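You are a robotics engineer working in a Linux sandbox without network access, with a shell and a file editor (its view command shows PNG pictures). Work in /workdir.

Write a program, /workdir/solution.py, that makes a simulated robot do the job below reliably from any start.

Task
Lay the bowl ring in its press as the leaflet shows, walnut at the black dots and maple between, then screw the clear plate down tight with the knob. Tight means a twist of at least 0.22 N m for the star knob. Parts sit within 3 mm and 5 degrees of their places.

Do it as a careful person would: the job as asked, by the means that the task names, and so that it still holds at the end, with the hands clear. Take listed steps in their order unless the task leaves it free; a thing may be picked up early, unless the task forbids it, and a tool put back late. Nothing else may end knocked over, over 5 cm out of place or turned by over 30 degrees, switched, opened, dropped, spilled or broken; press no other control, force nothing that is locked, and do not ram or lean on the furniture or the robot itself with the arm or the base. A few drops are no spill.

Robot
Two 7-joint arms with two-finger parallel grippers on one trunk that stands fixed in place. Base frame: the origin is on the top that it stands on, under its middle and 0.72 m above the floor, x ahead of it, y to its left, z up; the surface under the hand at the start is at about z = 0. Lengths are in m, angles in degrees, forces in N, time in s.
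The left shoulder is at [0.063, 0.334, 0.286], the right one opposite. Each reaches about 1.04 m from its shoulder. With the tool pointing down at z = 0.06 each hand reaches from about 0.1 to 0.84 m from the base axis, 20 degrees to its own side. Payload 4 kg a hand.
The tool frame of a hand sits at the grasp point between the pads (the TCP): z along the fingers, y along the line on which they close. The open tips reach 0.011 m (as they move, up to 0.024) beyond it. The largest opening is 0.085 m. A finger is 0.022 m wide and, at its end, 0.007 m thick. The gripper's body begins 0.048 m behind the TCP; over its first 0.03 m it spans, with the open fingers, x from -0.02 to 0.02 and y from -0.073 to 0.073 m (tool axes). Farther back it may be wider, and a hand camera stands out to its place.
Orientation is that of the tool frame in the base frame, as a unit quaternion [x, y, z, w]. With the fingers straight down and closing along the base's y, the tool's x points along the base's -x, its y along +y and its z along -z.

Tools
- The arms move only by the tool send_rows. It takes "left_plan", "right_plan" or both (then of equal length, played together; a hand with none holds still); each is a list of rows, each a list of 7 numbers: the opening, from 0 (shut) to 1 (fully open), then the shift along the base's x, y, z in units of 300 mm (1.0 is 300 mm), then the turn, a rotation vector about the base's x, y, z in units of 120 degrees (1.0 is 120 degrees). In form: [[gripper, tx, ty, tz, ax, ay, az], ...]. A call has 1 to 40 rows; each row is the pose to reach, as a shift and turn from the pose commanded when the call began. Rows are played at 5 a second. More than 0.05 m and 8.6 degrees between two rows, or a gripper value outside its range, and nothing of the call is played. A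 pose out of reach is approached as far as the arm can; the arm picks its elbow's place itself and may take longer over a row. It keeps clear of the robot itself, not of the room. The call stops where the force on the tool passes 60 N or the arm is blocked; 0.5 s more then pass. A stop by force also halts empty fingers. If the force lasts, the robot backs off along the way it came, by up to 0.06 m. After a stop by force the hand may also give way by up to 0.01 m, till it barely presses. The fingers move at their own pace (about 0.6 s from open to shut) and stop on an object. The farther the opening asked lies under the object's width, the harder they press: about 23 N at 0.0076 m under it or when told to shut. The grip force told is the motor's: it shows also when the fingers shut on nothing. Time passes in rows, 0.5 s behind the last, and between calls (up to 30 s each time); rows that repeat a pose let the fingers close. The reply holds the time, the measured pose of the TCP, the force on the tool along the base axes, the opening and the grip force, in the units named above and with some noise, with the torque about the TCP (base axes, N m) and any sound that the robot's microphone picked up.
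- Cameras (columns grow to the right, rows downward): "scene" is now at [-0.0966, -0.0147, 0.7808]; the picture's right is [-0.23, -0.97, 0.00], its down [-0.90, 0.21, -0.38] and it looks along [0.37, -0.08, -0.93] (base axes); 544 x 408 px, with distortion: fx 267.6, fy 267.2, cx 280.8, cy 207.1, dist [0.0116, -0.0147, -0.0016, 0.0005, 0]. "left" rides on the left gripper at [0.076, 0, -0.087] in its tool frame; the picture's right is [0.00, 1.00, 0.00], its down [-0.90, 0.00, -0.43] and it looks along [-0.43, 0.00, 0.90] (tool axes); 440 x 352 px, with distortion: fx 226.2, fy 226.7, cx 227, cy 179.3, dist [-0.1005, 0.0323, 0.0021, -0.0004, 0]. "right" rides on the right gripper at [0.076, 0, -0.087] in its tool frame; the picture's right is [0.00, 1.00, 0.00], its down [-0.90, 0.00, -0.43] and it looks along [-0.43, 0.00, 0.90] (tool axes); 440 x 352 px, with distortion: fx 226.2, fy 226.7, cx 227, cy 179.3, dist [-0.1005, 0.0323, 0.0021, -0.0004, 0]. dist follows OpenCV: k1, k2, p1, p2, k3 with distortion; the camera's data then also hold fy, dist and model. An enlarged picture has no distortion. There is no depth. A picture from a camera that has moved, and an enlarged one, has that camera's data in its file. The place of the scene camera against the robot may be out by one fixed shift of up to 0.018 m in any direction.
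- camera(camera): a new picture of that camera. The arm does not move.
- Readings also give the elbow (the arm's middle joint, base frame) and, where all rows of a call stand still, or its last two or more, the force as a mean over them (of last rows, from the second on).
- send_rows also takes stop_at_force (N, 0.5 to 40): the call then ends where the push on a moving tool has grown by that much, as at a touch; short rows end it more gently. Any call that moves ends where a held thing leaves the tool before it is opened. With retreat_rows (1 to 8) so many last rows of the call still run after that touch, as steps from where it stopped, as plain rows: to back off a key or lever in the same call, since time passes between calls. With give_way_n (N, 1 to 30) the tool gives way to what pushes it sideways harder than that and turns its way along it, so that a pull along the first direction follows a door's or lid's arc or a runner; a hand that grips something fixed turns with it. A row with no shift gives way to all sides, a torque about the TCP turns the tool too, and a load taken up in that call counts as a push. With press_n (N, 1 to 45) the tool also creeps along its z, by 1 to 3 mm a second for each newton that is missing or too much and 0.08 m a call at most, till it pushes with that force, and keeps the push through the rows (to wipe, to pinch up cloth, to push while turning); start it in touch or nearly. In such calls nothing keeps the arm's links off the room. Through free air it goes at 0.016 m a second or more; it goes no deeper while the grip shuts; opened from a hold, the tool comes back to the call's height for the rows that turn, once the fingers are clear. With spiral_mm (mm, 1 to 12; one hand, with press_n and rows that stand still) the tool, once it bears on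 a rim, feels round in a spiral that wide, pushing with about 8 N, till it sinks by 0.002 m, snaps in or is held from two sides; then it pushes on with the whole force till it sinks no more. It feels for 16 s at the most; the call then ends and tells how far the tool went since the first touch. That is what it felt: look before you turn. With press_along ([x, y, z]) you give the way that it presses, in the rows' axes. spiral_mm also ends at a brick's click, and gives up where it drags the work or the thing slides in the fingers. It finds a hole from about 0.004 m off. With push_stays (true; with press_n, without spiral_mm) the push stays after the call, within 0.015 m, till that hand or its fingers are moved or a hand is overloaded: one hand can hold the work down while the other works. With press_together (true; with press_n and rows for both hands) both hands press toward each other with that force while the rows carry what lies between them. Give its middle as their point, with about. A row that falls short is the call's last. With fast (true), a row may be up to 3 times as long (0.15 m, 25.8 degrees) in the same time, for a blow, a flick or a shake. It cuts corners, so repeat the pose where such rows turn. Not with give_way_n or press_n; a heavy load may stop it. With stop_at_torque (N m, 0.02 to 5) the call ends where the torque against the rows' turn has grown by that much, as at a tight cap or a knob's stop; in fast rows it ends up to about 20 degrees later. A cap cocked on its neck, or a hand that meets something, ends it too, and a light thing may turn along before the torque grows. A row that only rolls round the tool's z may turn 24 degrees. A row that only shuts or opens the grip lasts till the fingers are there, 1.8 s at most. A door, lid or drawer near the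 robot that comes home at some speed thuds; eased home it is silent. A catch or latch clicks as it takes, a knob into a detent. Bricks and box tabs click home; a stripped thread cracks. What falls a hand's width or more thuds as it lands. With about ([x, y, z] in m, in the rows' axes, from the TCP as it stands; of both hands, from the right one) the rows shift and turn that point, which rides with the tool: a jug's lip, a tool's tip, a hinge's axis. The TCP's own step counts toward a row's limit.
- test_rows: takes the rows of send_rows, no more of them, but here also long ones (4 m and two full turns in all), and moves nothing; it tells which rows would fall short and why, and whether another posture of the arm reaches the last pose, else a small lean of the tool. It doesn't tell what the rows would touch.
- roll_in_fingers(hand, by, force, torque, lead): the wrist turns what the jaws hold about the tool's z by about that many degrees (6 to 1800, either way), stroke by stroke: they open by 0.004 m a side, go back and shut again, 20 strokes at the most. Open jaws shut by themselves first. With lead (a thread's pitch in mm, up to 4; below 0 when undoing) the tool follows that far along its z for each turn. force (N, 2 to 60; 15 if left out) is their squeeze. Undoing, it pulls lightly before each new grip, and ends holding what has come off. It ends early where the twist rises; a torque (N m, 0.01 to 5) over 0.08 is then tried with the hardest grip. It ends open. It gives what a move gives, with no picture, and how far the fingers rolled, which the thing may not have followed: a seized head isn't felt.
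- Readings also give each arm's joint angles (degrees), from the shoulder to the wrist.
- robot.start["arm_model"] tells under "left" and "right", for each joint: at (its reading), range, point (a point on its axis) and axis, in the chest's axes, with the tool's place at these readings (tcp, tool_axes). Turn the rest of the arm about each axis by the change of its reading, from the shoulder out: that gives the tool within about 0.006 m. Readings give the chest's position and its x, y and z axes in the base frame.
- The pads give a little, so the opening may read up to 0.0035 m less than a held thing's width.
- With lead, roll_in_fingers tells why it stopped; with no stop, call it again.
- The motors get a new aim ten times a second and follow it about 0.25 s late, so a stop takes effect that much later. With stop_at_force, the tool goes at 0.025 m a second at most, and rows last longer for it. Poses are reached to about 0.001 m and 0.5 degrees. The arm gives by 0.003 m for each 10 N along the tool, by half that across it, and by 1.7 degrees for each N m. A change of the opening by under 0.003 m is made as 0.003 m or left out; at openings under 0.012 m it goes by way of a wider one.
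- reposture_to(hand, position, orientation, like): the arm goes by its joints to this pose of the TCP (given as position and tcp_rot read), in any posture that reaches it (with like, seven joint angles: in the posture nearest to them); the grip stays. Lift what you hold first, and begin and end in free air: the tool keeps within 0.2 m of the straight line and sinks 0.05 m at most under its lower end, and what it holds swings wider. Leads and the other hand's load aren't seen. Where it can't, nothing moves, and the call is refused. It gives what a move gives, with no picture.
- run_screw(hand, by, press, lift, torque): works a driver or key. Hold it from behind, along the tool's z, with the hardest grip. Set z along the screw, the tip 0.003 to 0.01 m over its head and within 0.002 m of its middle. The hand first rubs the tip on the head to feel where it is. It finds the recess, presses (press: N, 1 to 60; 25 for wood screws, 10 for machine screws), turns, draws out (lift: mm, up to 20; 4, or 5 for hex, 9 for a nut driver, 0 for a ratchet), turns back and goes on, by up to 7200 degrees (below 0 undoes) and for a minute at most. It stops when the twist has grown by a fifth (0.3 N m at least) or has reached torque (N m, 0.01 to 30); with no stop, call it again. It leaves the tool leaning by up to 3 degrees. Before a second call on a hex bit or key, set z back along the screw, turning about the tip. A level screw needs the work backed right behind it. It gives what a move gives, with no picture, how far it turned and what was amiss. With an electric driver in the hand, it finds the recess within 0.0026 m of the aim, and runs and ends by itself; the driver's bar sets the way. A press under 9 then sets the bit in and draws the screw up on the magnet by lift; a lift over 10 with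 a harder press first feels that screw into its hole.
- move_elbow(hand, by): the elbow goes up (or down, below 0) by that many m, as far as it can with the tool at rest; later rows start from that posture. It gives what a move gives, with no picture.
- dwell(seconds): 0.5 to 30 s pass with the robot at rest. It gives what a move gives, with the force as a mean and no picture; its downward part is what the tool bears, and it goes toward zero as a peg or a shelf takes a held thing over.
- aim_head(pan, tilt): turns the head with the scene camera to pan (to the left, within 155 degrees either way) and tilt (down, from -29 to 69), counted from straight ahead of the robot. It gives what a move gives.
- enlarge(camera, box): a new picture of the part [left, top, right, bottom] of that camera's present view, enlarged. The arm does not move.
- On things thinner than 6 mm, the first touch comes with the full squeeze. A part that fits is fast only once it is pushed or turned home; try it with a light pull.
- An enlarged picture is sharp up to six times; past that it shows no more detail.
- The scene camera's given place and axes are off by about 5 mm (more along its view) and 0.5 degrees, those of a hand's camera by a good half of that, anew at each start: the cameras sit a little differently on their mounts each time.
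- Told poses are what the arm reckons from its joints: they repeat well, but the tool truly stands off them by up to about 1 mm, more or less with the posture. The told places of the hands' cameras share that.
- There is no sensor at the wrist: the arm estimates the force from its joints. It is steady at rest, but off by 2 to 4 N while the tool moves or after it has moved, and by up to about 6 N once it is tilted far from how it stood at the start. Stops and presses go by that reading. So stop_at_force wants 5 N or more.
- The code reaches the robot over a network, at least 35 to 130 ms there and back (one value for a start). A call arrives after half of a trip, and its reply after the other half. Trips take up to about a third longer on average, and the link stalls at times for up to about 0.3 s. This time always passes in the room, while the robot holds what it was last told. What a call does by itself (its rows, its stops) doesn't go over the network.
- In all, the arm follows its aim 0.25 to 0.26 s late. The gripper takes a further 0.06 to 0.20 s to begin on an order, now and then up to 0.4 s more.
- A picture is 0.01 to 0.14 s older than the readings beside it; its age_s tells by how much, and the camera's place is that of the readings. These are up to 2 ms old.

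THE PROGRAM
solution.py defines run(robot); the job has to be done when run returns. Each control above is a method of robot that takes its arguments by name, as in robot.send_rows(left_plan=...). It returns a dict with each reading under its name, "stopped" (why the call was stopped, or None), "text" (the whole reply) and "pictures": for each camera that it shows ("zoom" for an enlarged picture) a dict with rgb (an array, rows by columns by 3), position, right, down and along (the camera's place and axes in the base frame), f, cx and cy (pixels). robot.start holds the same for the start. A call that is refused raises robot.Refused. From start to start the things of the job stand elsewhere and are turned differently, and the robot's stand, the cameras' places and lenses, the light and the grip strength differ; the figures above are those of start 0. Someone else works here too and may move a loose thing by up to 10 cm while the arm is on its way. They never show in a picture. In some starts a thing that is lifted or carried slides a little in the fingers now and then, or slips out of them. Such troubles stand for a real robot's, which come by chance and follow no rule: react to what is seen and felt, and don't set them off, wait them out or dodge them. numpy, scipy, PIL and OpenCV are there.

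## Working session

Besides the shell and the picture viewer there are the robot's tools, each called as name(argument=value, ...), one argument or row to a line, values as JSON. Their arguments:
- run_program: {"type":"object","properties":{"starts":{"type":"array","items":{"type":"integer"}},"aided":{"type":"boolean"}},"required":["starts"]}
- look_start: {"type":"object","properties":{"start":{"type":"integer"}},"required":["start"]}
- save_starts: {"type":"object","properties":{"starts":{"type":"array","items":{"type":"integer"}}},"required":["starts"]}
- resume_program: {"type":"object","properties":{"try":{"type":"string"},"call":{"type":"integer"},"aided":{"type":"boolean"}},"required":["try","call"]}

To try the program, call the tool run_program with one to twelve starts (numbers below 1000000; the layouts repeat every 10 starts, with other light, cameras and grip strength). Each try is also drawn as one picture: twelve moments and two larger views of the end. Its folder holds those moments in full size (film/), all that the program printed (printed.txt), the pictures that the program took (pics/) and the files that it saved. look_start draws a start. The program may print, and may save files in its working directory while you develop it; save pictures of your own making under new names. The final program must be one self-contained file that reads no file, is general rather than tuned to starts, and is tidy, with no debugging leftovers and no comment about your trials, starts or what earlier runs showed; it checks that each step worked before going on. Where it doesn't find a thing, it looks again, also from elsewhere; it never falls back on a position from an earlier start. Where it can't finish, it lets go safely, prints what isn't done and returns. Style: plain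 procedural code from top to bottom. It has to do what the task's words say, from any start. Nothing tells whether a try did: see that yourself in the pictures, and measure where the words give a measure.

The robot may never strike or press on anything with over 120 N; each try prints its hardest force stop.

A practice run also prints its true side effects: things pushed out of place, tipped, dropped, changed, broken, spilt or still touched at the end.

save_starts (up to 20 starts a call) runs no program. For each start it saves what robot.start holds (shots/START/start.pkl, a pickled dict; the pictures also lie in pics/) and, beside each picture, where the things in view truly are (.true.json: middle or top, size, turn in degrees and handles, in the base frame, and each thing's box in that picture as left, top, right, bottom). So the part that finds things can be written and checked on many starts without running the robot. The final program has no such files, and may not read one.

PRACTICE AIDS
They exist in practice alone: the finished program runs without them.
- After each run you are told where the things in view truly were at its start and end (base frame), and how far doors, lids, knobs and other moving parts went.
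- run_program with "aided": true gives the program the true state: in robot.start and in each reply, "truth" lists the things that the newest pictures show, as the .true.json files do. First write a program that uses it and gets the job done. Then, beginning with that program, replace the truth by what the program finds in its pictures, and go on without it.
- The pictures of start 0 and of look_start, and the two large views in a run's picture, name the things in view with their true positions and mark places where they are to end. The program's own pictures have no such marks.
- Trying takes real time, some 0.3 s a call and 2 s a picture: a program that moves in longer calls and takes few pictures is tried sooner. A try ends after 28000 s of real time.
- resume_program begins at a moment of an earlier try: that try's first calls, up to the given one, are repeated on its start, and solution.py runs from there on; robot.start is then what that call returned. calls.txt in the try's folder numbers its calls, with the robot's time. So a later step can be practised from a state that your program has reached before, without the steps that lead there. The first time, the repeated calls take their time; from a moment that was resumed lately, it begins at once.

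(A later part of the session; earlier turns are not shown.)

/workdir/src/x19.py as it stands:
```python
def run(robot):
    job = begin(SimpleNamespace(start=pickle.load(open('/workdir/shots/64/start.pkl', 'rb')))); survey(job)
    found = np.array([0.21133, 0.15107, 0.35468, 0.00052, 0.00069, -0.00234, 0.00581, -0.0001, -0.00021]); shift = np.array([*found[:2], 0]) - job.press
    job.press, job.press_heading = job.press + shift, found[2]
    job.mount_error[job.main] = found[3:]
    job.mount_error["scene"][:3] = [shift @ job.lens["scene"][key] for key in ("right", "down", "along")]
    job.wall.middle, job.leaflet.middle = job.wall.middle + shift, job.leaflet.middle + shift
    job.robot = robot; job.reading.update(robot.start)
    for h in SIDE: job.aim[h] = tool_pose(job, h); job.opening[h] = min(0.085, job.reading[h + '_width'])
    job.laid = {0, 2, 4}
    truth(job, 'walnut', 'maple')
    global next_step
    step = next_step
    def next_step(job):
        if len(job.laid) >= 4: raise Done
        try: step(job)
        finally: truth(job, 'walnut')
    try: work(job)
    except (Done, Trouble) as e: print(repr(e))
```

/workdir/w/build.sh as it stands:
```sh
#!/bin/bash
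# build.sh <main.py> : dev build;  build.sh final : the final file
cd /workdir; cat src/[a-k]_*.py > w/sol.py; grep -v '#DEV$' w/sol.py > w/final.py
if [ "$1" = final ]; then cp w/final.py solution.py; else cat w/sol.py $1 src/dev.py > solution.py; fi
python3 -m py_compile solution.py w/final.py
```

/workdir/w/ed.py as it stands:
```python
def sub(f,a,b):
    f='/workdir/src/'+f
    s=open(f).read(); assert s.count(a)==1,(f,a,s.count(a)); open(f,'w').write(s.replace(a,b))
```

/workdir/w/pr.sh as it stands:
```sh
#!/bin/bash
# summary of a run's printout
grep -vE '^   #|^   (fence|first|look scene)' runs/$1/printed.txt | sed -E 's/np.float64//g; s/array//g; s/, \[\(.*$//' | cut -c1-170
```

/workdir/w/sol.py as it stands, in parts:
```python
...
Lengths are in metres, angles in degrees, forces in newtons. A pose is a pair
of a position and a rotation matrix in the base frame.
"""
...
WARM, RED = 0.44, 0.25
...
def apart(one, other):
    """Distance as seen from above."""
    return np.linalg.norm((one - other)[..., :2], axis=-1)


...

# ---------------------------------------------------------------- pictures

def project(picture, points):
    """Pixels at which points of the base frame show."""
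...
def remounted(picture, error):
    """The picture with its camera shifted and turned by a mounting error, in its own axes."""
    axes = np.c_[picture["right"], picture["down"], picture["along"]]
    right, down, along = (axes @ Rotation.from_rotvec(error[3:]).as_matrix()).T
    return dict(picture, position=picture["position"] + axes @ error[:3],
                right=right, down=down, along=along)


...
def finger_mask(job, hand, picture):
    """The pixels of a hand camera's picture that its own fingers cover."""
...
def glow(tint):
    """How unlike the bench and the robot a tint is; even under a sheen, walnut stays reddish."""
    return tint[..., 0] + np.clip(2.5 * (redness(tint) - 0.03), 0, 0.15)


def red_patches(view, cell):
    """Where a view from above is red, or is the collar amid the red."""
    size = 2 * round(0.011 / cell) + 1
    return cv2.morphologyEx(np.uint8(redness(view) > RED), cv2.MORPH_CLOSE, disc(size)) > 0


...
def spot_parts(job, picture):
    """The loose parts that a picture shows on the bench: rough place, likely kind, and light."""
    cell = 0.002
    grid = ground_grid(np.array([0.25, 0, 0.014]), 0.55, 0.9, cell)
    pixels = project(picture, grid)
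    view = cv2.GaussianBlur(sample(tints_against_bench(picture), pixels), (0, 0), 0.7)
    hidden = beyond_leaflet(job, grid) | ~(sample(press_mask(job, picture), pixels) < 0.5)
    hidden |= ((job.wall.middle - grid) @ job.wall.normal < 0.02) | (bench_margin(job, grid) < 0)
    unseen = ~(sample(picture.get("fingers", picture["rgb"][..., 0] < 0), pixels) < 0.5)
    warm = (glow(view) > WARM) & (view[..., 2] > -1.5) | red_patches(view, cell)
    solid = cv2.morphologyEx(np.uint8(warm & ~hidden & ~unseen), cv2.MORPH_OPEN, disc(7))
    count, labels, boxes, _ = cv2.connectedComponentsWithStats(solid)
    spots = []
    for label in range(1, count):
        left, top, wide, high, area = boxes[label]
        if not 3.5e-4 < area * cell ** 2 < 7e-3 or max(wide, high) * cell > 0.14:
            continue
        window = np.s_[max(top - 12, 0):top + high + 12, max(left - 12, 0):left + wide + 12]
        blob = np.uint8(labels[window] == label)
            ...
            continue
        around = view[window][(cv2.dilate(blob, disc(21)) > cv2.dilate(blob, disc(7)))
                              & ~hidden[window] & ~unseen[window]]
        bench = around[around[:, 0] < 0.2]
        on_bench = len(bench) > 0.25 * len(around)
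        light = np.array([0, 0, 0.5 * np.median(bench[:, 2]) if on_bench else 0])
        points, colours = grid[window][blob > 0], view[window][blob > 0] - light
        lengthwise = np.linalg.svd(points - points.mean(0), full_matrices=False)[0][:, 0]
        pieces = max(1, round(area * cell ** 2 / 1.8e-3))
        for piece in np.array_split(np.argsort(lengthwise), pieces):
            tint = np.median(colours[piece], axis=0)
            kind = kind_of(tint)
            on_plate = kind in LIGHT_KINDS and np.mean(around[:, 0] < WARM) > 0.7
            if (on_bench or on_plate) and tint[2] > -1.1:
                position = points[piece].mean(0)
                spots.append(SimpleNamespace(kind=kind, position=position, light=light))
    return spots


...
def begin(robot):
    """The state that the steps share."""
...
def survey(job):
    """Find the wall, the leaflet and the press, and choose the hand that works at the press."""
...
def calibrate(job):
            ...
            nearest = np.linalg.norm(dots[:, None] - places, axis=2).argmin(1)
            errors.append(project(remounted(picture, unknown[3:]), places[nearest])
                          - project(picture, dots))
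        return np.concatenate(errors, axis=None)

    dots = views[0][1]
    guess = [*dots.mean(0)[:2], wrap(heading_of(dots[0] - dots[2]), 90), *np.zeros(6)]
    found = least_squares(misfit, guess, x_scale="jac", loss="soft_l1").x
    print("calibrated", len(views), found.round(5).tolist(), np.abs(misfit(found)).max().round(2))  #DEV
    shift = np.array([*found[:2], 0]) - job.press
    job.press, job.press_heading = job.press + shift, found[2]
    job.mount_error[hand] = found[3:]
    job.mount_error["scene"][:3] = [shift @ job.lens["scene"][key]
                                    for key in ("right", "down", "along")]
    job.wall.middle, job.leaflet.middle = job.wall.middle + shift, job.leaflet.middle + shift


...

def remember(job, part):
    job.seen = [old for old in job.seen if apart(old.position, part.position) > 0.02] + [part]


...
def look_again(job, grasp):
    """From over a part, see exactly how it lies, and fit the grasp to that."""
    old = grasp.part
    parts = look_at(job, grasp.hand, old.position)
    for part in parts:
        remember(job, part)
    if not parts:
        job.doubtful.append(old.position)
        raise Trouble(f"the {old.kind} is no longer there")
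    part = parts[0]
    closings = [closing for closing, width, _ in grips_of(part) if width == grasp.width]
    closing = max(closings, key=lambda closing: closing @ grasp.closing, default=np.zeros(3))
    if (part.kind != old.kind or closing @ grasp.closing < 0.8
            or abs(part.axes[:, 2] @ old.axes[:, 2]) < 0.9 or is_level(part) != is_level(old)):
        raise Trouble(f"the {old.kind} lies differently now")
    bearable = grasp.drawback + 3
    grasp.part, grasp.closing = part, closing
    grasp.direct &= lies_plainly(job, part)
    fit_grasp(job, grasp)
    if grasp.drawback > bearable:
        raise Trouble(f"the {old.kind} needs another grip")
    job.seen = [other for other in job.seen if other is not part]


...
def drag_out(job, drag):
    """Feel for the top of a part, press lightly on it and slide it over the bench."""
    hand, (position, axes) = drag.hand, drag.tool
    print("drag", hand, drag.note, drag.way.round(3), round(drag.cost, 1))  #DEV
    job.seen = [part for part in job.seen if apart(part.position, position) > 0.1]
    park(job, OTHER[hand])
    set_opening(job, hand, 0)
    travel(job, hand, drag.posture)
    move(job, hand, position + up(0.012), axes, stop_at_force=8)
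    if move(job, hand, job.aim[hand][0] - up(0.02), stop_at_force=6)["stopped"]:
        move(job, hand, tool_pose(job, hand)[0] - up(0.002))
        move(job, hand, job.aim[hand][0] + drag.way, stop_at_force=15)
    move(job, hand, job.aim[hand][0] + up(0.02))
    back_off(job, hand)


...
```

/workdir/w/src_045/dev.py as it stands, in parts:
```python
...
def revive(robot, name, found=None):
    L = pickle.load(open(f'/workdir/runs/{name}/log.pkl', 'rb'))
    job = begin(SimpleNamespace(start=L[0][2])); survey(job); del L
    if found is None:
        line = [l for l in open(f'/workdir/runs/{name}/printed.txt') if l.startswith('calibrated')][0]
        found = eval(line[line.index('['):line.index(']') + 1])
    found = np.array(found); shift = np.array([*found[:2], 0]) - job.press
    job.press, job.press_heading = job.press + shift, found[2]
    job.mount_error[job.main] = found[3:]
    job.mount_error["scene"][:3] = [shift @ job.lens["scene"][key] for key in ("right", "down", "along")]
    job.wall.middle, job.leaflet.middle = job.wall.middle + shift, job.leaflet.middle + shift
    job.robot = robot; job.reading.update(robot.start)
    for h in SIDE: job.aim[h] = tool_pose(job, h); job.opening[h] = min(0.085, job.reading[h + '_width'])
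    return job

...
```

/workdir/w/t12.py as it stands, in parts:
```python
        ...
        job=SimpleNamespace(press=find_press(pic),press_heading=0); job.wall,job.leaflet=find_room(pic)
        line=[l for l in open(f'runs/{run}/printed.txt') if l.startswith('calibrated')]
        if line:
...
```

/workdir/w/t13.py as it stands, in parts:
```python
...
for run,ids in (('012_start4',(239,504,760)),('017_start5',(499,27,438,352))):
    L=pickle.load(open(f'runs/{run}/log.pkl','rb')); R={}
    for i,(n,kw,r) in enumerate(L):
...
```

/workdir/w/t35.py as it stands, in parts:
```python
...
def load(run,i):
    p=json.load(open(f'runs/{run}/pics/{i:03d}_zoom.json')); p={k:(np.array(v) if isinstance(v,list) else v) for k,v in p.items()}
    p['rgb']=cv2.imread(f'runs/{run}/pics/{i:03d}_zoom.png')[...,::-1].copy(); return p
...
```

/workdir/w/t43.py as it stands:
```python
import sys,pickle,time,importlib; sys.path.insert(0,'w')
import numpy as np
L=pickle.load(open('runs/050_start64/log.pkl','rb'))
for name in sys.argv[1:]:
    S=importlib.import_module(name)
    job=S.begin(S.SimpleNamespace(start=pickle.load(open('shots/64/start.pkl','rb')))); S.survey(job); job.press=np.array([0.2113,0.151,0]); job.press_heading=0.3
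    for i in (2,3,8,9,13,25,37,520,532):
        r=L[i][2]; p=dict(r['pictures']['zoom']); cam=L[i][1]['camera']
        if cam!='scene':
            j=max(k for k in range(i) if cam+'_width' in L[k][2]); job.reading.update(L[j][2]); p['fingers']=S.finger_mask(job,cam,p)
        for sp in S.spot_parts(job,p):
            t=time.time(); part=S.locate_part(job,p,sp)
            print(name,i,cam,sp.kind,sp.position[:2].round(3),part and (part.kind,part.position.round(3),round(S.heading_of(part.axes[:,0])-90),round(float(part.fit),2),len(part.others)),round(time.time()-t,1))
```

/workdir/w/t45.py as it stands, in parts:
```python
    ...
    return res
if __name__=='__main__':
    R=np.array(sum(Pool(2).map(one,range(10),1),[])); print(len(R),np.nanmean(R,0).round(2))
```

View /workdir/w/a.png

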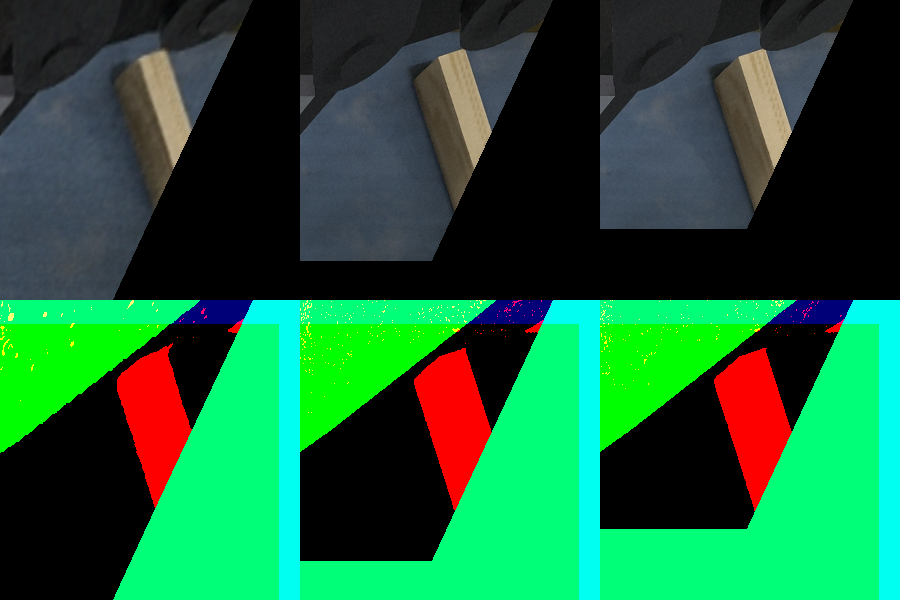

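```bash
cd /workdir && cp w/sol.py w/sol_old.py && cat > /tmp/e.py <<'EOF'
import sys; sys.path.insert(0,'/workdir/w')
from ed import sub
sub('e_parts.py','''    warm = (glow(view) > WARM) & (view[..., 2] > -1.5) | red_patches(view, cell)
''','''    unseen |= np.isnan(view[..., 0])
    warm = (glow(view) > WARM) & (view[..., 2] > -1.5) | red_patches(view, cell)
''')
sub('e_parts.py','''        pieces = max(1, round(area * cell ** 2 / 1.8e-3))
''','''        slant = apart(points.mean(0), picture["position"]) / picture["position"][2]
        pieces = max(1, int(area * cell ** 2 / (1.15e-3 + 0.85e-3 * slant) + 0.62))
''')
sub('e_parts.py','''                spots.append(SimpleNamespace(kind=kind, position=position, light=light))
''','''                spots.append(SimpleNamespace(kind=kind, position=position, light=light))
                spots[-1].ratio = area * cell ** 2 / (1.15e-3 + 0.85e-3 * slant)  #DEV
''')
sub('g_fetch.py','''    job.seen = [other for other in job.seen if other is not part]
''','''    forget(job, part.position)
''')
sub('g_fetch.py','''    job.seen = [part for part in job.seen if apart(part.position, position) > 0.1]
''','''    forget(job, position, 0.1)
''')
sub('f_survey.py','''def remember(job, part):
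    job.seen = [old for old in job.seen if apart(old.position, part.position) > 0.02] + [part]
''','''def forget(job, place, radius=0.02):
    job.seen = [part for part in job.seen if apart(part.position, place) > radius]


def remember(job, part):
    forget(job, part.position)
    job.seen.append(part)
''')
EOF
python3 /tmp/e.py; cat src/[a-k]_*.py > w/sol.py; cat > w/t47.py <<'EOF'
import sys,pickle,time,glob,json,os; sys.path.insert(0,'w')
import numpy as np, sol as S, sol_old as O
from multiprocessing import Pool
def one(run):
    L=pickle.load(open(f'runs/{run}/log.pkl','rb'))
    job=S.begin(S.SimpleNamespace(start=L[0][2])); S.survey(job)
    line=[l for l in open(f'runs/{run}/printed.txt') if l.startswith('calibrated')][0]; found=np.array(eval(line[line.index('['):line.index(']')+1]))
    shift=np.array([*found[:2],0])-job.press; job.press,job.press_heading=job.press+shift,found[2]
    job.mount_error[job.main]=found[3:]; job.mount_error["scene"][:3]=[shift@job.lens["scene"][k] for k in ("right","down","along")]
    job.wall.middle,job.leaflet.middle=job.wall.middle+shift,job.leaflet.middle+shift
    out=[]
    for i,(n,kw,r) in enumerate(L):
        job.reading.update({a:b for a,b in r.items() if a!='pictures'})
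        if n not in('camera','enlarge'): continue
        cam=kw['camera']; p=S.remounted(list(r['pictures'].values())[0],job.mount_error[cam])
        if cam!='scene': p['fingers']=S.finger_mask(job,cam,p)
        new,old=S.spot_parts(job,p),O.spot_parts(job,p)
        out+=[(s.kind,s.ratio,cam=='scene') for s in new]
        mid=(p['position']+p['along']*p['position'][2]/-p['along'][2])
        for s in old:
            if all(S.apart(s.position,t.position)>0.004 for t in new):
                px=S.project(p,s.position); h,w=p['rgb'].shape[:2]
                if n=='camera' or 0.25<px[0]/w<0.75 and 0.25<px[1]/h<0.75: print(run,i,n,cam,'lost',s.kind,s.position[:2].round(2),px.round(),[(round(t.ratio,2)) for t in new if S.apart(s.position,t.position)<0.03],flush=True)
    return out
if __name__=='__main__':
    runs=[os.path.basename(os.path.dirname(f)) for f in sorted(glob.glob('runs/0[23]*/log.pkl')) if any(l.startswith('calibrated') for l in open(os.path.dirname(f)+'/printed.txt'))][-10:]
    print(runs)
    R=sum(Pool(2).map(one,runs,1),[])
    for k in ('walnut','maple','plate','knob'):
        for sc in (0,1): print(k,sc,np.percentile([r[1] for r in R if r[0]==k and r[2]==sc],[0,10,50,90,98,100]).round(2))
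EOF
time python3 w/t47.py; python3 w/t43.py sol | cut -c1-150
```

```text
['029_start10', '029_start12', '029_start18', '029_start23', '030_start10', '030_start12', '030_start4', '031_start17', '031_start25', '031_start9']
029_start23 15 camera scene lost knob [-0.05  0.13] [262. 302.] [np.float64(1.4), np.float64(1.4)]
029_start23 36 camera scene lost knob [-0.05  0.13] [262. 302.] [np.float64(1.41), np.float64(1.41)]
029_start23 121 camera scene lost knob [-0.05  0.13] [262. 302.] [np.float64(1.41), np.float64(1.41)]
029_start23 180 camera scene lost maple [-0.13 -0.1 ] [327. 387.] []
029_start23 180 camera scene lost knob [-0.05  0.13] [262. 302.] [np.float64(1.4), np.float64(1.4)]
029_start18 337 camera scene lost knob [ 0.39 -0.42] [332. 149.] [np.float64(1.41)]
029_start23 215 camera scene lost maple [-0.12 -0.09] [326. 384.] []
029_start23 215 camera scene lost knob [-0.05  0.13] [262. 302.] [np.float64(1.42), np.float64(1.42)]
029_start23 217 camera scene lost maple [-0.12 -0.09] [326. 380.] []
029_start23 217 camera scene lost knob [-0.05  0.13] [262. 302.] [np.float64(1.42), np.float64(1.42)]
029_start23 266 camera scene lost maple [-0.12 -0.09] [326. 383.] []
029_start23 266 camera scene lost knob [-0.05  0.13] [262. 302.] [np.float64(1.4), np.float64(1.4)]
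029_start23 283 camera scene lost knob [-0.05  0.13] [262. 302.] [np.float64(1.41), np.float64(1.41)]
029_start23 334 camera scene lost knob [-0.05  0.13] [262. 302.] [np.float64(1.4), np.float64(1.4)]
030_start12 200 camera scene lost knob [ 0.18 -0.39] [375. 210.] [np.float64(1.41), np.float64(1.41)]
031_start17 13 camera scene lost knob [ 0.21 -0.08] [341. 249.] [np.float64(1.42), np.float64(1.42)]
030_start4 67 camera scene lost knob [0.35 0.04] [323. 196.] [np.float64(1.41), np.float64(1.41)]
031_start17 31 camera scene lost knob [ 0.21 -0.08] [341. 249.] [np.float64(1.43), np.float64(1.43)]
031_start17 31 camera scene lost walnut [0.53 0.69] [157. 119.] [np.float64(2.16)]
031_start17 31 camera scene lost walnut [0.57 0.67] [165. 114.] [np.float64(2.16), np.float64(2.16)]
031_start17 31 camera scene lost walnut [0.6  0.66] [171. 108.] [np.float64(2.16)]
031_start17 118 camera scene lost knob [ 0.21 -0.08] [341. 249.] [np.float64(1.43), np.float64(1.43)]
031_start17 122 camera left lost maple [0.35 0.29] [415. 123.] []
031_start17 136 camera scene lost knob [ 0.21 -0.08] [341. 249.] [np.float64(1.4), np.float64(1.4)]
031_start17 206 camera scene lost knob [ 0.21 -0.08] [340. 249.] [np.float64(1.43), np.float64(1.43)]
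030_start4 196 camera scene lost knob [0.35 0.04] [323. 196.] [np.float64(1.38), np.float64(1.38)]
031_start17 274 camera scene lost knob [ 0.21 -0.08] [341. 249.] [np.float64(1.42), np.float64(1.42)]
031_start17 274 camera scene lost walnut [0.66 0.63] [185.  99.] [np.float64(2.19)]
031_start17 274 camera scene lost walnut [0.69 0.62] [191.  94.] [np.float64(2.19), np.float64(2.19)]
031_start17 274 camera scene lost walnut [0.72 0.6 ] [197.  90.] [np.float64(2.19)]
030_start4 337 camera scene lost knob [0.35 0.04] [323. 195.] [np.float64(1.42), np.float64(1.42)]
031_start9 13 camera scene lost knob [ 0.25 -0.03] [325. 222.] [np.float64(1.45), np.float64(1.45)]
031_start9 52 camera scene lost knob [ 0.25 -0.03] [325. 222.] [np.float64(1.5), np.float64(1.5)]
031_start9 101 camera scene lost knob [ 0.25 -0.03] [325. 222.] [np.float64(1.46), np.float64(1.46)]
031_start9 166 camera scene lost knob [ 0.25 -0.03] [325. 222.] [np.float64(1.58), np.float64(1.58)]
031_start9 254 camera scene lost knob [ 0.25 -0.03] [325. 222.] [np.float64(1.44), np.float64(1.44)]
walnut 0 [0.73 0.81 0.91 0.99 1.   1.02]
walnut 1 [0.26 0.81 0.99 2.01 2.62 3.02]
maple 0 [0.23 0.81 0.87 0.95 0.99 1.03]
maple 1 [0.17 0.27 0.91 1.05 1.14 2.02]
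plate 0 [0.84 0.87 0.92 0.95 1.   1.04]
plate 1 [0.33 0.41 0.93 0.99 1.   1.14]
knob 0 [1.06 1.06 1.15 1.18 1.21 1.25]
knob 1 [1.08 1.32 1.38 1.44 1.51 1.58]
sol 2 scene maple [0.035 0.228] ('maple', array([0.036, 0.227, 0.011]), -257, 0.66, 2) 0.3
sol 2 scene walnut [0.065 0.256] ('walnut', array([0.066, 0.253, 0.011]), -20, 0.62, 1) 0.2
sol 3 scene maple [0.035 0.228] ('maple', array([0.036, 0.227, 0.011]), -257, 0.66, 2) 0.3
sol 3 scene walnut [0.065 0.256] ('walnut', array([0.066, 0.253, 0.011]), -20, 0.63, 1) 0.2
sol 9 scene maple [0.665 0.411] ('maple', array([0.679, 0.411, 0.014]), 82, 0.43, 3) 0.7
sol 13 left maple [0.035 0.231] ('maple', array([0.035, 0.233, 0.011]), -257, 0.76, 3) 0.3
sol 13 left walnut [0.062 0.266] ('walnut', array([0.064, 0.258, 0.011]), -20, 0.63, 4) 0.5
sol 25 left maple [0.034 0.238] ('maple', array([0.038, 0.24 , 0.011]), -258, 0.67, 3) 0.3
sol 25 left walnut [0.063 0.262] ('walnut', array([0.047, 0.243, 0.011]), 50, 0.39, 3) 0.6
sol 520 left maple [0.035 0.238] ('maple', array([0.039, 0.24 , 0.011]), -258, 0.67, 3) 0.3
sol 520 left walnut [0.063 0.262] ('walnut', array([0.067, 0.265, 0.011]), -20, 0.59, 4) 0.4
real	0m40.588s
user	1m10.478s
sys	0m8.554s
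```

```bash
cd /workdir && cat > /tmp/e.py <<'EOF'
import sys; sys.path.insert(0,'/workdir/w')
from ed import sub
sub('e_parts.py','''int(area * cell ** 2 / (1.15e-3 + 0.85e-3 * slant) + 0.62))''','''round(area * cell ** 2 / (1.15e-3 + 0.85e-3 * slant)))''')
sub('e_parts.py','''                spots[-1].ratio = area * cell ** 2 / (1.15e-3 + 0.85e-3 * slant)  #DEV
''','')
EOF
python3 /tmp/e.py; cat src/[a-k]_*.py > w/sol.py; python3 w/t43.py sol | cut -c1-150; python3 w/t46.py; cat > /tmp/t.py <<'EOF'
import sys,pickle,time; sys.path.insert(0,'w')
import sol as S
from sol import *
L=pickle.load(open('runs/052_start64/log.pkl','rb'))
job=S.begin(S.SimpleNamespace(start=pickle.load(open('shots/64/start.pkl','rb')))); S.survey(job); job.press=np.array([0.2113,0.151,0]); job.press_heading=0.3
for i in (221,222,223):
    for e in L[:i+1]: job.reading.update({a:b for a,b in e[2].items() if a!='pictures'})
    cam=L[i][1]['camera']; p=dict(list(L[i][2]['pictures'].values())[0]); p['fingers']=finger_mask(job,cam,p)
    print(i,L[i][0],[(s.kind,s.position[:2].round(3)) for s in spot_parts(job,p)])
EOF
python3 /tmp/t.py; w/build.sh src/x19.py
```

```text
sol 2 scene maple [0.035 0.228] ('maple', array([0.036, 0.227, 0.011]), -257, 0.66, 2) 0.3
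sol 2 scene walnut [0.065 0.256] ('walnut', array([0.066, 0.253, 0.011]), -20, 0.62, 1) 0.2
sol 3 scene maple [0.035 0.228] ('maple', array([0.036, 0.227, 0.011]), -257, 0.66, 2) 0.3
sol 3 scene walnut [0.065 0.256] ('walnut', array([0.066, 0.253, 0.011]), -20, 0.63, 1) 0.2
sol 9 scene maple [0.665 0.411] ('maple', array([0.679, 0.411, 0.014]), 82, 0.43, 3) 0.7
sol 13 left maple [0.035 0.231] ('maple', array([0.035, 0.233, 0.011]), -257, 0.76, 3) 0.3
sol 13 left walnut [0.062 0.266] ('walnut', array([0.064, 0.258, 0.011]), -20, 0.63, 4) 0.5
sol 25 left maple [0.034 0.238] ('maple', array([0.038, 0.24 , 0.011]), -258, 0.67, 3) 0.3
sol 25 left walnut [0.063 0.262] ('walnut', array([0.047, 0.243, 0.011]), 50, 0.39, 3) 0.7
sol 520 left maple [0.035 0.238] ('maple', array([0.039, 0.24 , 0.011]), -258, 0.67, 3) 0.3
sol 520 left walnut [0.063 0.262] ('walnut', array([0.067, 0.265, 0.011]), -20, 0.59, 4) 0.5
221 camera [('knob', array([0.342, 0.033])), ('maple', array([0.453, 0.371]))]
222 enlarge []
223 enlarge []
```

```bash
cd /workdir && sed -i 's/        if len(job.laid) >= 4: raise Done/        if len(job.laid) >= 4 or time.time() - t0 > 500: raise Done/; s/^    global next_step/    t0 = time.time()\n    global next_step/' src/x19.py && w/build.sh src/x19.py
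```

```text
(no output)
```

resume_program(
  try="047_start64",
  call=200,
  aided=true,
)

```text
start 64: the program ran to its end; ended at 667 s after 124 calls; force stops 0; side effects: none; picture: runs/053_start64/film.png
truly, at the start (base frame, m): walnut segment middle [0.249, 0.021, 0.011], turned 83.0 degrees; maple segment middle [0.032, 0.238, 0.011], turned 94.0 degrees; walnut segment middle [0.358, 0.141, 0.011], turned -116.0 degrees; walnut segment middle [0.194, 0.371, 0.011], turned 156.0 degrees; maple segment middle [0.206, -0.058, 0.011], turned -150.0 degrees; walnut segment middle [0.317, -0.208, 0.011], turned -96.0 degrees; maple segment middle [0.298, 0.357, 0.011], turned 119.0 degrees; press plate middle [0.318, 0.475, 0.014], turned -89.0 degrees; star knob middle [0.344, 0.035, 0.012], turned 123.0 degrees; bowl ring leaflet middle [0.528, 0.162, 0.133], turned -81.0 degrees; long walnut strip middle [0.47, 0.65, 0.011], turned -22.0 degrees
truly, at the end (base frame, m): walnut segment middle [0.26, 0.151, 0.029], turned -89.0 degrees; maple segment middle [0.021, 0.232, 0.011], turned 91.0 degrees; walnut segment middle [0.211, 0.2, 0.029], turned 0.0 degrees; maple segment middle [0.091, 0.419, 0.011], turned 52.0 degrees; walnut segment middle [0.212, 0.1, 0.029], turned -180.0 degrees; maple segment middle [0.206, -0.058, 0.011], turned -150.0 degrees; walnut segment middle [0.161, 0.15, 0.029], turned 90.0 degrees; maple segment middle [0.298, 0.357, 0.011], turned 119.0 degrees; press plate middle [0.318, 0.475, 0.014], turned -89.0 degrees; star knob middle [0.344, 0.035, 0.012], turned 123.0 degrees; bowl ring leaflet middle [0.528, 0.162, 0.133], turned -81.0 degrees
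7, -2.8, -0.1] 0.0395 0.0 [19, 27, -1, 117, -36, 45, 127]
   #97 repos 636.9s r [0.3306, -0.0597, 0.125] [0.4, -2.4, 0.1] 0.0395 0.0 [44, 24, 0, 113, 0, 41, 74]
   #98 enlarge 
   look right walnut [ 0.332 -0.057] ('walnut', array([ 0.331 , -0.0574,  0.011 ]), np.float64(-59.7), array([0., 0., 1.]), np.float64(0.72), [])
   #99 send_ 638.7s r [0.331, -0.0571, 0.0596] [0.0, -2.6, 3.5] 0.0395 0.0 [44, 32, 0, 117, 1, 30, 74]
   #100 send_ 640.3s r [0.3306, -0.0576, 0.0338] [1.0, -1.8, 1.1] 0.0395 0.1 [44, 36, 0, 118, 1, 26, 73]
   #101 send_ 642.0s r [0.3307, -0.0576, 0.034] [1.3, -1.6, 1.5] 0.0281 39.7 [44, 36, 0, 118, 1, 26, 73]
   #102 send_ 643.5s r [0.3312, -0.0574, 0.046] [1.0, -2.9, 0.7] 0.0281 39.4 [44, 34, -1, 117, 1, 28, 73]
   #103 send_ 645.1s r [0.3305, -0.0575, 0.1323] [0.0, -2.3, 1.4] 0.0281 39.9 [43, 23, -2, 113, 1, 43, 73]
   #104 repos 653.1s r [0.2119, 0.0967, 0.1251] [1.3, -1.8, 0.0] 0.0281 40.3 [70, 31, 0, 100, 0, 48, -69]
   #105 send_ 654.4s r [0.2116, 0.0962, 0.0847] [0.7, -0.6, 2.1] 0.0281 39.8 [70, 35, 0, 102, 0, 41, -69]
   #106 send_ 656.5s r [0.2115, 0.0965, 0.0588] [0.2, -3.2, 2.8] 0.0281 40.0 [70, 38, 0, 104, 0, 37, -69] stopped in row 2 (right hand): the force on the tool changed by as much as was asked; the commanded pose now lies on the row's line, as far along as the tool got
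   fence 0.0068
   #107 send_ 657.3s r [0.2116, 0.1015, 0.0596] [0.7, -3.7, 1.4] 0.0281 39.5 [70, 38, 0, 103, 0, 38, -69]
   #108 send_ 658.6s r [0.2117, 0.1011, 0.0546] [1.0, -3.0, 0.1] 0.0281 39.4 [70, 39, 0, 103, 0, 37, -69] stopped in row 1 (right hand): the force on the tool changed by as much as was asked; the commanded pose now lies on the row's line, as far along as the tool got
   #109 send_ 663.2s r [0.2119, 0.101, 0.0519] [-0.1, -5.1, 8.3] 0.0281 39.4 [70, 39, 0, 103, 0, 37, -69]
   depth 0.0069
   #110 send_ 664.0s r [0.2119, 0.101, 0.0519] [0.5, -3.8, 4.3] 0.0281 39.7 [70, 39, 0, 103, 0, 37, -69]
   #111 send_ 665.5s r [0.2122, 0.1005, 0.0512] [1.9, -4.4, 2.5] 0.0335 0.1 [70, 39, 0, 103, 0, 37, -69]
   #112 send_ 666.9s r [0.2112, 0.1012, 0.1249] [3.2, -3.0, 0.6] 0.0335 0.0 [70, 31, 0, 99, 0, 48, -69]
>> truth ('walnut segment', [0.26, 0.151, 0.029], 'yaw', -89.0, 'tilt', 0, [0.018, 0.04]) ('walnut segment', [0.211, 0.2, 0.029], 'yaw', 0.0, 'tilt', 0, [0.018, 0.04]) ('walnut segment', [0.212, 0.1, 0.029], 'yaw', -180.0, 'tilt', 0, [0.018, 0.04]) ('walnut segment', [0.161, 0.15, 0.029], 'yaw', 90.0, 'tilt', 0, [0.018, 0.04])
Done()
real 289
```

```bash
cd /workdir && w/pr.sh 053_start64 | cut -c1-200 | head -80; grep -A9 '^drag' runs/053_start64/printed.txt | cut -c1-170
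```

```text
>> truth ('walnut segment', [0.26, 0.151, 0.029], 'yaw', -89.0, 'tilt', 0, [0.018, 0.04]) ('maple segment', [0.034, 0.239, 0.011], 'yaw', 103.0, 'tilt', 0, [0.0, 0.022]) 
drag left (0.004, -39, 0) [ 0.001 -0.045  0.   ] 12.8
>> truth ('walnut segment', [0.26, 0.151, 0.029], 'yaw', -89.0, 'tilt', 0, [0.018, 0.04]) ('walnut segment', [0.211, 0.2, 0.029], 'yaw', 0.0, 'tilt', 0, [0.018, 0.04]) ('
Mishap: the walnut lay too near the robot to be gripped.
drag left (0, -39, 15) [-0.011 -0.044  0.   ] 7.5
>> truth ('walnut segment', [0.26, 0.151, 0.029], 'yaw', -89.0, 'tilt', 0, [0.018, 0.04]) ('walnut segment', [0.211, 0.2, 0.029], 'yaw', 0.0, 'tilt', 0, [0.018, 0.04]) ('
Mishap: the walnut lay too near the robot to be gripped.
grasp walnut right 26 [0.38 0.93 0.  ] 0.028 False 0.0 10.4
   look right maple [0.021 0.232] ('maple', ([0.0228, 0.2328, 0.011 ]), (-268.1), ([0., 0., 1.]), (0.65)
   look right walnut [0.056 0.219] ('walnut', ([0.0563, 0.2182, 0.011 ]), (-20.3), ([0., 0., 1.]), (0.75)
   set aside at [0.19  0.32  0.011] [-0. -0.  1.]
>> truth ('walnut segment', [0.26, 0.151, 0.029], 'yaw', -89.0, 'tilt', 0, [0.018, 0.04]) ('walnut segment', [0.211, 0.2, 0.029], 'yaw', 0.0, 'tilt', 0, [0.018, 0.04]) ('
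Mishap: stopped in row 4 (right hand): the held thing left the tool; the commanded pose is now the measured one.
   slot 0 0.038 0.67 [ 0.78  0.42 -0.21]
   slot 1 0.019 0.72 [0.69 0.25 0.29]
   slot 2 0.038 0.81 [ 0.66  0.37 -0.16]
   slot 3 0.019 0.8 [0.75 0.28 0.08]
   slot 4 0.038 0.73 [ 0.63  0.36 -0.26]
   slot 5 0.017 0.86 [0.69 0.26 0.27]
   slot 6 0.016 0.88 [0.74 0.28 0.36]
   slot 7 0.019 0.8 [0.7  0.25 0.45]
stray maple [0.124 0.205 0.052] [ 0.12  0.99 -0.  ] -18.5
>> truth ('walnut segment', [0.26, 0.151, 0.029], 'yaw', -89.0, 'tilt', 0, [0.018, 0.04]) ('walnut segment', [0.211, 0.2, 0.029], 'yaw', 0.0, 'tilt', 0, [0.018, 0.04]) ('
grasp walnut right 26 [0.35 0.94 0.  ] 0.028 False 0.0 9.3
   look right walnut [0.185 0.327] ('walnut', ([0.1853, 0.3258, 0.011 ]), (-20.0), ([0., 0., 1.]), (0.74), [])
   set aside at [ 0.33  -0.06   0.011] [-0. -0.  1.]
grasp walnut right 0 [ 0.87  0.5  -0.  ] 0.028 True 0.0 2.2
   look right walnut [ 0.332 -0.057] ('walnut', ([ 0.331 , -0.0574,  0.011 ]), (-59.7), ([0., 0., 1.]), (0.72), [])
   depth 0.0069
>> truth ('walnut segment', [0.26, 0.151, 0.029], 'yaw', -89.0, 'tilt', 0, [0.018, 0.04]) ('walnut segment', [0.211, 0.2, 0.029], 'yaw', 0.0, 'tilt', 0, [0.018, 0.04]) ('
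Done()
real 289
drag left (0.004, -39, 0) [ 0.001 -0.045  0.   ] 12.8
   #10 send_ 450.9s l [0.0604, 0.6919, 0.2681] [-1.4, -0.7, 0.1] 0.0 31.1 [-90, 10, 0, 103, 0, 67, 0]
   #11 repos 456.8s l [0.2587, 0.3967, 0.2459] [-0.7, -0.8, 0.7] 0.0 31.6 [26, -13, 36, 128, 9, 63, 0]
   #12 repos 460.4s l [0.0623, 0.1946, 0.125] [2.0, 0.9, 0.1] 0.0 31.1 [88, 29, 0, 127, 0, 62, 0]
   #13 send_ 464.4s l [0.061, 0.2534, 0.0636] [1.1, 1.9, -0.9] 0.0 31.0 [89, 37, 0, 139, 0, 41, 0] left hand out of reach, approached as far as the arm can: row 5 (row 5:
   #14 send_ 466.1s l [0.0616, 0.2536, 0.0473] [1.0, 1.3, 1.2] 0.0 29.8 [88, 41, 0, 139, 0, 38, 0] stopped in row 2 (left hand): the force on the tool changed by as much 
   #15 send_ 466.9s l [0.0616, 0.2536, 0.0472] [1.1, 0.6, 6.4] 0.0 29.8 [88, 41, 0, 139, 0, 38, 0]
   #16 send_ 469.3s l [0.0625, 0.2082, 0.0452] [1.3, 2.6, -0.4] 0.0 30.7 [88, 42, 0, 131, 0, 45, 0]
   #17 send_ 470.1s l [0.0625, 0.2088, 0.0657] [-0.1, 0.8, 0.4] 0.0 31.5 [88, 38, 0, 131, 0, 49, 0]
   #18 send_ 471.2s l [0.0632, 0.1861, 0.0925] [1.2, 2.0, -0.9] 0.0 31.4 [88, 34, 0, 126, 0, 57, 0]
--
drag left (0, -39, 15) [-0.011 -0.044  0.   ] 7.5
   #26 send_ 485.9s l [0.0599, 0.6926, 0.2682] [-1.6, -0.9, -0.3] 0.0 31.6 [-87, 9, 3, 103, 0, 67, 0]
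   #27 repos 490.1s l [0.3392, 0.376, 0.1607] [-0.9, 0.0, 0.2] 0.0 31.1 [-64, 24, -70, 126, 30, 49, -3]
   #28 repos 497.0s l [0.0815, 0.188, 0.1248] [0.5, 2.1, -0.2] 0.0 31.2 [75, 29, -1, 126, -1, 63, -2]
   #29 send_ 501.3s l [0.064, 0.2488, 0.0597] [0.4, 1.5, -0.7] 0.0 31.4 [75, 38, -2, 139, -1, 40, -2]
   #30 send_ 502.8s l [0.0639, 0.2489, 0.0475] [0.8, 1.8, 0.8] 0.0 31.1 [75, 41, -2, 139, -1, 38, -2] stopped in row 2 (left hand): the force on the tool changed by as mu
   #31 send_ 503.6s l [0.0639, 0.2489, 0.0475] [0.8, 1.3, 6.0] 0.0 30.1 [75, 41, -2, 139, -1, 38, -2]
   #32 send_ 506.1s l [0.0533, 0.2071, 0.0473] [1.4, 4.7, 4.1] 0.0 30.3 [77, 42, -4, 131, -3, 45, -4]
   #33 send_ 507.1s l [0.0537, 0.2057, 0.0651] [-0.3, 1.1, -0.7] 0.0 30.8 [77, 38, -4, 131, -3, 48, -5]
   #34 send_ 508.1s l [0.0596, 0.184, 0.0932] [-0.5, 0.9, -0.2] 0.0 31.2 [76, 34, -4, 127, -3, 56, -5]
```

```bash
cd /workdir && w/build.sh final && awk 'length>100' w/final.py; grep -n 'DEV\|pickle\|open(' solution.py; python3 -m pyflakes solution.py 2>&1 | head; python3 - <<'EOF'
import ast,re
s=open('/workdir/solution.py').read(); t=ast.parse(s)
names=[]
for n in t.body:
    if isinstance(n,(ast.FunctionDef,ast.ClassDef)): names.append(n.name)
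    elif isinstance(n,ast.Assign):
        for x in ast.walk(n.targets[0]):
            if isinstance(x,ast.Name): names.append(x.id)
    elif isinstance(n,(ast.Import,ast.ImportFrom)): names+= [a.asname or a.name for a in n.names]
print([n for n in names if len(re.findall(r'\b'+n+r'\b',s))<2], len(s.split('\n')))
for f in ast.walk(t):
    if isinstance(f,ast.FunctionDef):
        st={x.id for x in ast.walk(f) if isinstance(x,ast.Name) and isinstance(x.ctx,ast.Store)}|{a.arg for a in f.args.args}
        ld={x.id for x in ast.walk(f) if isinstance(x,ast.Name) and isinstance(x.ctx,ast.Load)}
        if st-ld-{'_'}: print(f.name,st-ld)
EOF
cp solution.py w/final_054.py; rm -rf w/src_054; cp -r src w/src_054
```

```text
python3.13: No module named pyflakes
[] 1823
```

run_program(
  starts=[100,101,102,103],
)

```text
start 100: the program ran to its end; ended at 946 s after 385 calls; force stops 0; side effects: none; picture: runs/054_start100/film.png
truly, at the start (base frame, m): walnut segment middle [0.196, -0.292, 0.011], turned 161.0 degrees; walnut segment middle [0.061, -0.243, 0.011], turned 77.0 degrees; maple segment middle [0.131, 0.01, 0.011], turned 30.0 degrees; walnut segment middle [0.208, -0.005, 0.011], turned 155.0 degrees; maple segment middle [0.36, -0.16, 0.011], turned -85.0 degrees; walnut segment middle [0.313, -0.268, 0.011], turned 72.0 degrees; maple segment middle [0.283, 0.102, 0.011], turned -153.0 degrees; press plate middle [0.197, 0.231, 0.014], turned -89.0 degrees; star knob middle [0.146, -0.403, 0.012], turned -71.0 degrees; long maple strip middle [0.46, -0.65, 0.011], turned 18.0 degrees; bowl ring leaflet middle [0.528, -0.143, 0.133], turned -102.0 degrees
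truly, at the end (base frame, m): walnut segment middle [0.21, -0.1, 0.029], turned 0.0 degrees; maple segment middle [0.245, -0.186, 0.029], turned -135.0 degrees; walnut segment middle [0.209, -0.201, 0.029], turned 180.0 degrees; maple segment middle [0.175, -0.115, 0.029], turned 45.0 degrees; walnut segment middle [0.26, -0.151, 0.029], turned -90.0 degrees; maple segment middle [0.245, -0.116, 0.029], turned -45.0 degrees; walnut segment middle [0.159, -0.151, 0.029], turned 90.0 degrees; maple segment middle [0.175, -0.186, 0.029], turned 135.0 degrees; press plate middle [0.21, -0.151, 0.054], turned -132.0 degrees; star knob middle [0.21, -0.15, 0.08], turned -142.0 degrees
Mishap: stopped in row 3 (left hand): the held thing left the tool; the commanded pose is now the measured one.
Mishap: the maple was not between the fingers.
The ring is laid and the plate is screwed down tight.

start 101: the program ran to its end; ended at 1278 s after 523 calls; force stops 0; side effects: none; picture: runs/054_start101/film.png
truly, at the start (base frame, m): walnut segment middle [0.275, 0.289, 0.011], turned 66.0 degrees; maple segment middle [0.281, -0.292, 0.011], turned 94.0 degrees; walnut segment middle [0.422, -0.138, 0.011], turned 170.0 degrees; maple segment middle [0.141, 0.246, 0.011], turned 109.0 degrees; walnut segment middle [0.437, 0.367, 0.011], turned 90.0 degrees; maple segment middle [0.165, 0.037, 0.011], turned 1.0 degrees; walnut segment middle [0.235, -0.06, 0.011], turned -107.0 degrees; maple segment middle [0.444, 0.289, 0.011], turned 17.0 degrees; press plate middle [0.175, 0.51, 0.014], turned -102.0 degrees; star knob middle [0.166, -0.187, 0.012], turned 175.0 degrees; long walnut strip middle [0.57, 0.65, 0.011], turned -22.0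 degrees; bowl ring leaflet middle [0.62, 0.011, 0.133], turned -85.0 degrees
truly, at the end (base frame, m): walnut segment middle [0.26, 0.15, 0.029], turned -90.0 degrees; maple segment middle [0.346, 0.115, 0.029], turned -135.0 degrees; walnut segment middle [0.311, 0.2, 0.029], turned -1.0 degrees; maple segment middle [0.276, 0.186, 0.029], turned 45.0 degrees; walnut segment middle [0.311, 0.1, 0.029], turned 180.0 degrees; maple segment middle [0.346, 0.185, 0.029], turned -45.0 degrees; walnut segment middle [0.36, 0.15, 0.029], turned -90.0 degrees; maple segment middle [0.275, 0.115, 0.029], turned 135.0 degrees; press plate middle [0.311, 0.15, 0.054], turned 122.0 degrees; star knob middle [0.31, 0.15, 0.08], turned 15.0 degrees
Mishap: stopped (right hand): the held thing left the tool; the commanded pose is now the measured one.
Mishap: the walnut lay astray on the press.
Mishap: stopped (right hand): the held thing left the tool; the commanded pose is now the measured one.
Mishap: stopped in row 5 (left hand): the held thing left the tool; the commanded pose is now the measured one.
Mishap: the walnut was not between the fingers.
Mishap: stopped in row 5 (right hand): the held thing left the tool; the commanded pose is now the measured one.
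Mishap: stopped (right hand): the held thing left the tool; the commanded pose is now the measured one.
The ring is laid and the plate is screwed down tight.

start 102: the program ran to its end; ended at 877 s after 349 calls; force stops 0; side effects: none; picture: runs/054_start102/film.png
truly, at the start (base frame, m): walnut segment middle [0.483, 0.088, 0.011], turned -104.0 degrees; walnut segment middle [0.1, -0.238, 0.011], turned 102.0 degrees; maple segment middle [0.271, 0.056, 0.011], turned -138.0 degrees; walnut segment middle [0.107, -0.156, 0.011], turned 178.0 degrees; maple segment middle [0.412, -0.322, 0.011], turned 45.0 degrees; walnut segment middle [0.388, -0.226, 0.011], turned -17.0 degrees; maple segment middle [0.423, 0.006, 0.011], turned -104.0 degrees; press plate middle [0.239, 0.202, 0.014], turned -95.0 degrees; star knob middle [0.178, -0.378, 0.012], turned -98.0 degrees; bowl ring leaflet middle [0.563, -0.321, 0.133], turned -90.0 degrees; long maple strip middle [0.51, -0.7, 0.011], turned 18.0 degrees
truly, at the end (base frame, m): walnut segment middle [0.211, -0.2, 0.029], turned 90.0 degrees; maple segment middle [0.296, -0.236, 0.029], turned -135.0 degrees; walnut segment middle [0.261, -0.15, 0.029], turned 0.0 degrees; maple segment middle [0.226, -0.164, 0.029], turned 45.0 degrees; walnut segment middle [0.31, -0.2, 0.029], turned -90.0 degrees; maple segment middle [0.296, -0.165, 0.029], turned -45.0 degrees; walnut segment middle [0.261, -0.25, 0.029], turned -180.0 degrees; maple segment middle [0.226, -0.236, 0.029], turned 135.0 degrees; press plate middle [0.261, -0.2, 0.054], turned 175.0 degrees; star knob middle [0.26, -0.2, 0.08], turned -108.0 degrees
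Mishap: the walnut was not between the fingers.
The ring is laid and the plate is screwed down tight.

start 103: the program ran to its end; ended at 818 s after 324 calls; force stops 0; side effects: none; picture: runs/054_start103/film.png
truly, at the start (base frame, m): walnut segment middle [0.283, 0.318, 0.011], turned -71.0 degrees; maple segment middle [0.277, 0.007, 0.011], turned -18.0 degrees; walnut segment middle [0.178, 0.036, 0.011], turned 130.0 degrees; walnut segment middle [0.173, 0.32, 0.011], turned 163.0 degrees; maple segment middle [0.294, 0.111, 0.011], turned 67.0 degrees; walnut segment middle [0.228, -0.112, 0.011], turned 66.0 degrees; maple segment middle [-0.033, 0.258, 0.011], turned -25.0 degrees; press plate middle [0.109, 0.56, 0.014], turned -72.0 degrees; star knob middle [-0.045, 0.123, 0.012], turned -134.0 degrees; bowl ring leaflet middle [0.467, 0.174, 0.133], turned -81.0 degrees; long walnut strip middle [0.42, 0.7, 0.011], turned -22.0 degrees
truly, at the end (base frame, m): walnut segment middle [0.16, 0.25, 0.029], turned 0.0 degrees; maple segment middle [0.124, 0.236, 0.029], turned 45.0 degrees; walnut segment middle [0.211, 0.2, 0.029], turned -90.0 degrees; maple segment middle [0.196, 0.165, 0.029], turned -135.0 degrees; walnut segment middle [0.11, 0.2, 0.029], turned 90.0 degrees; maple segment middle [0.196, 0.235, 0.029], turned -45.0 degrees; walnut segment middle [0.16, 0.15, 0.029], turned -180.0 degrees; maple segment middle [0.125, 0.165, 0.029], turned 135.0 degrees; press plate middle [0.161, 0.2, 0.054], turned 162.0 degrees; star knob middle [0.16, 0.2, 0.08], turned 55.0 degrees; long walnut strip middle [0.42, 0.7, 0.011], turned -22.0 degrees
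The ring is laid and the plate is screwed down tight.
```

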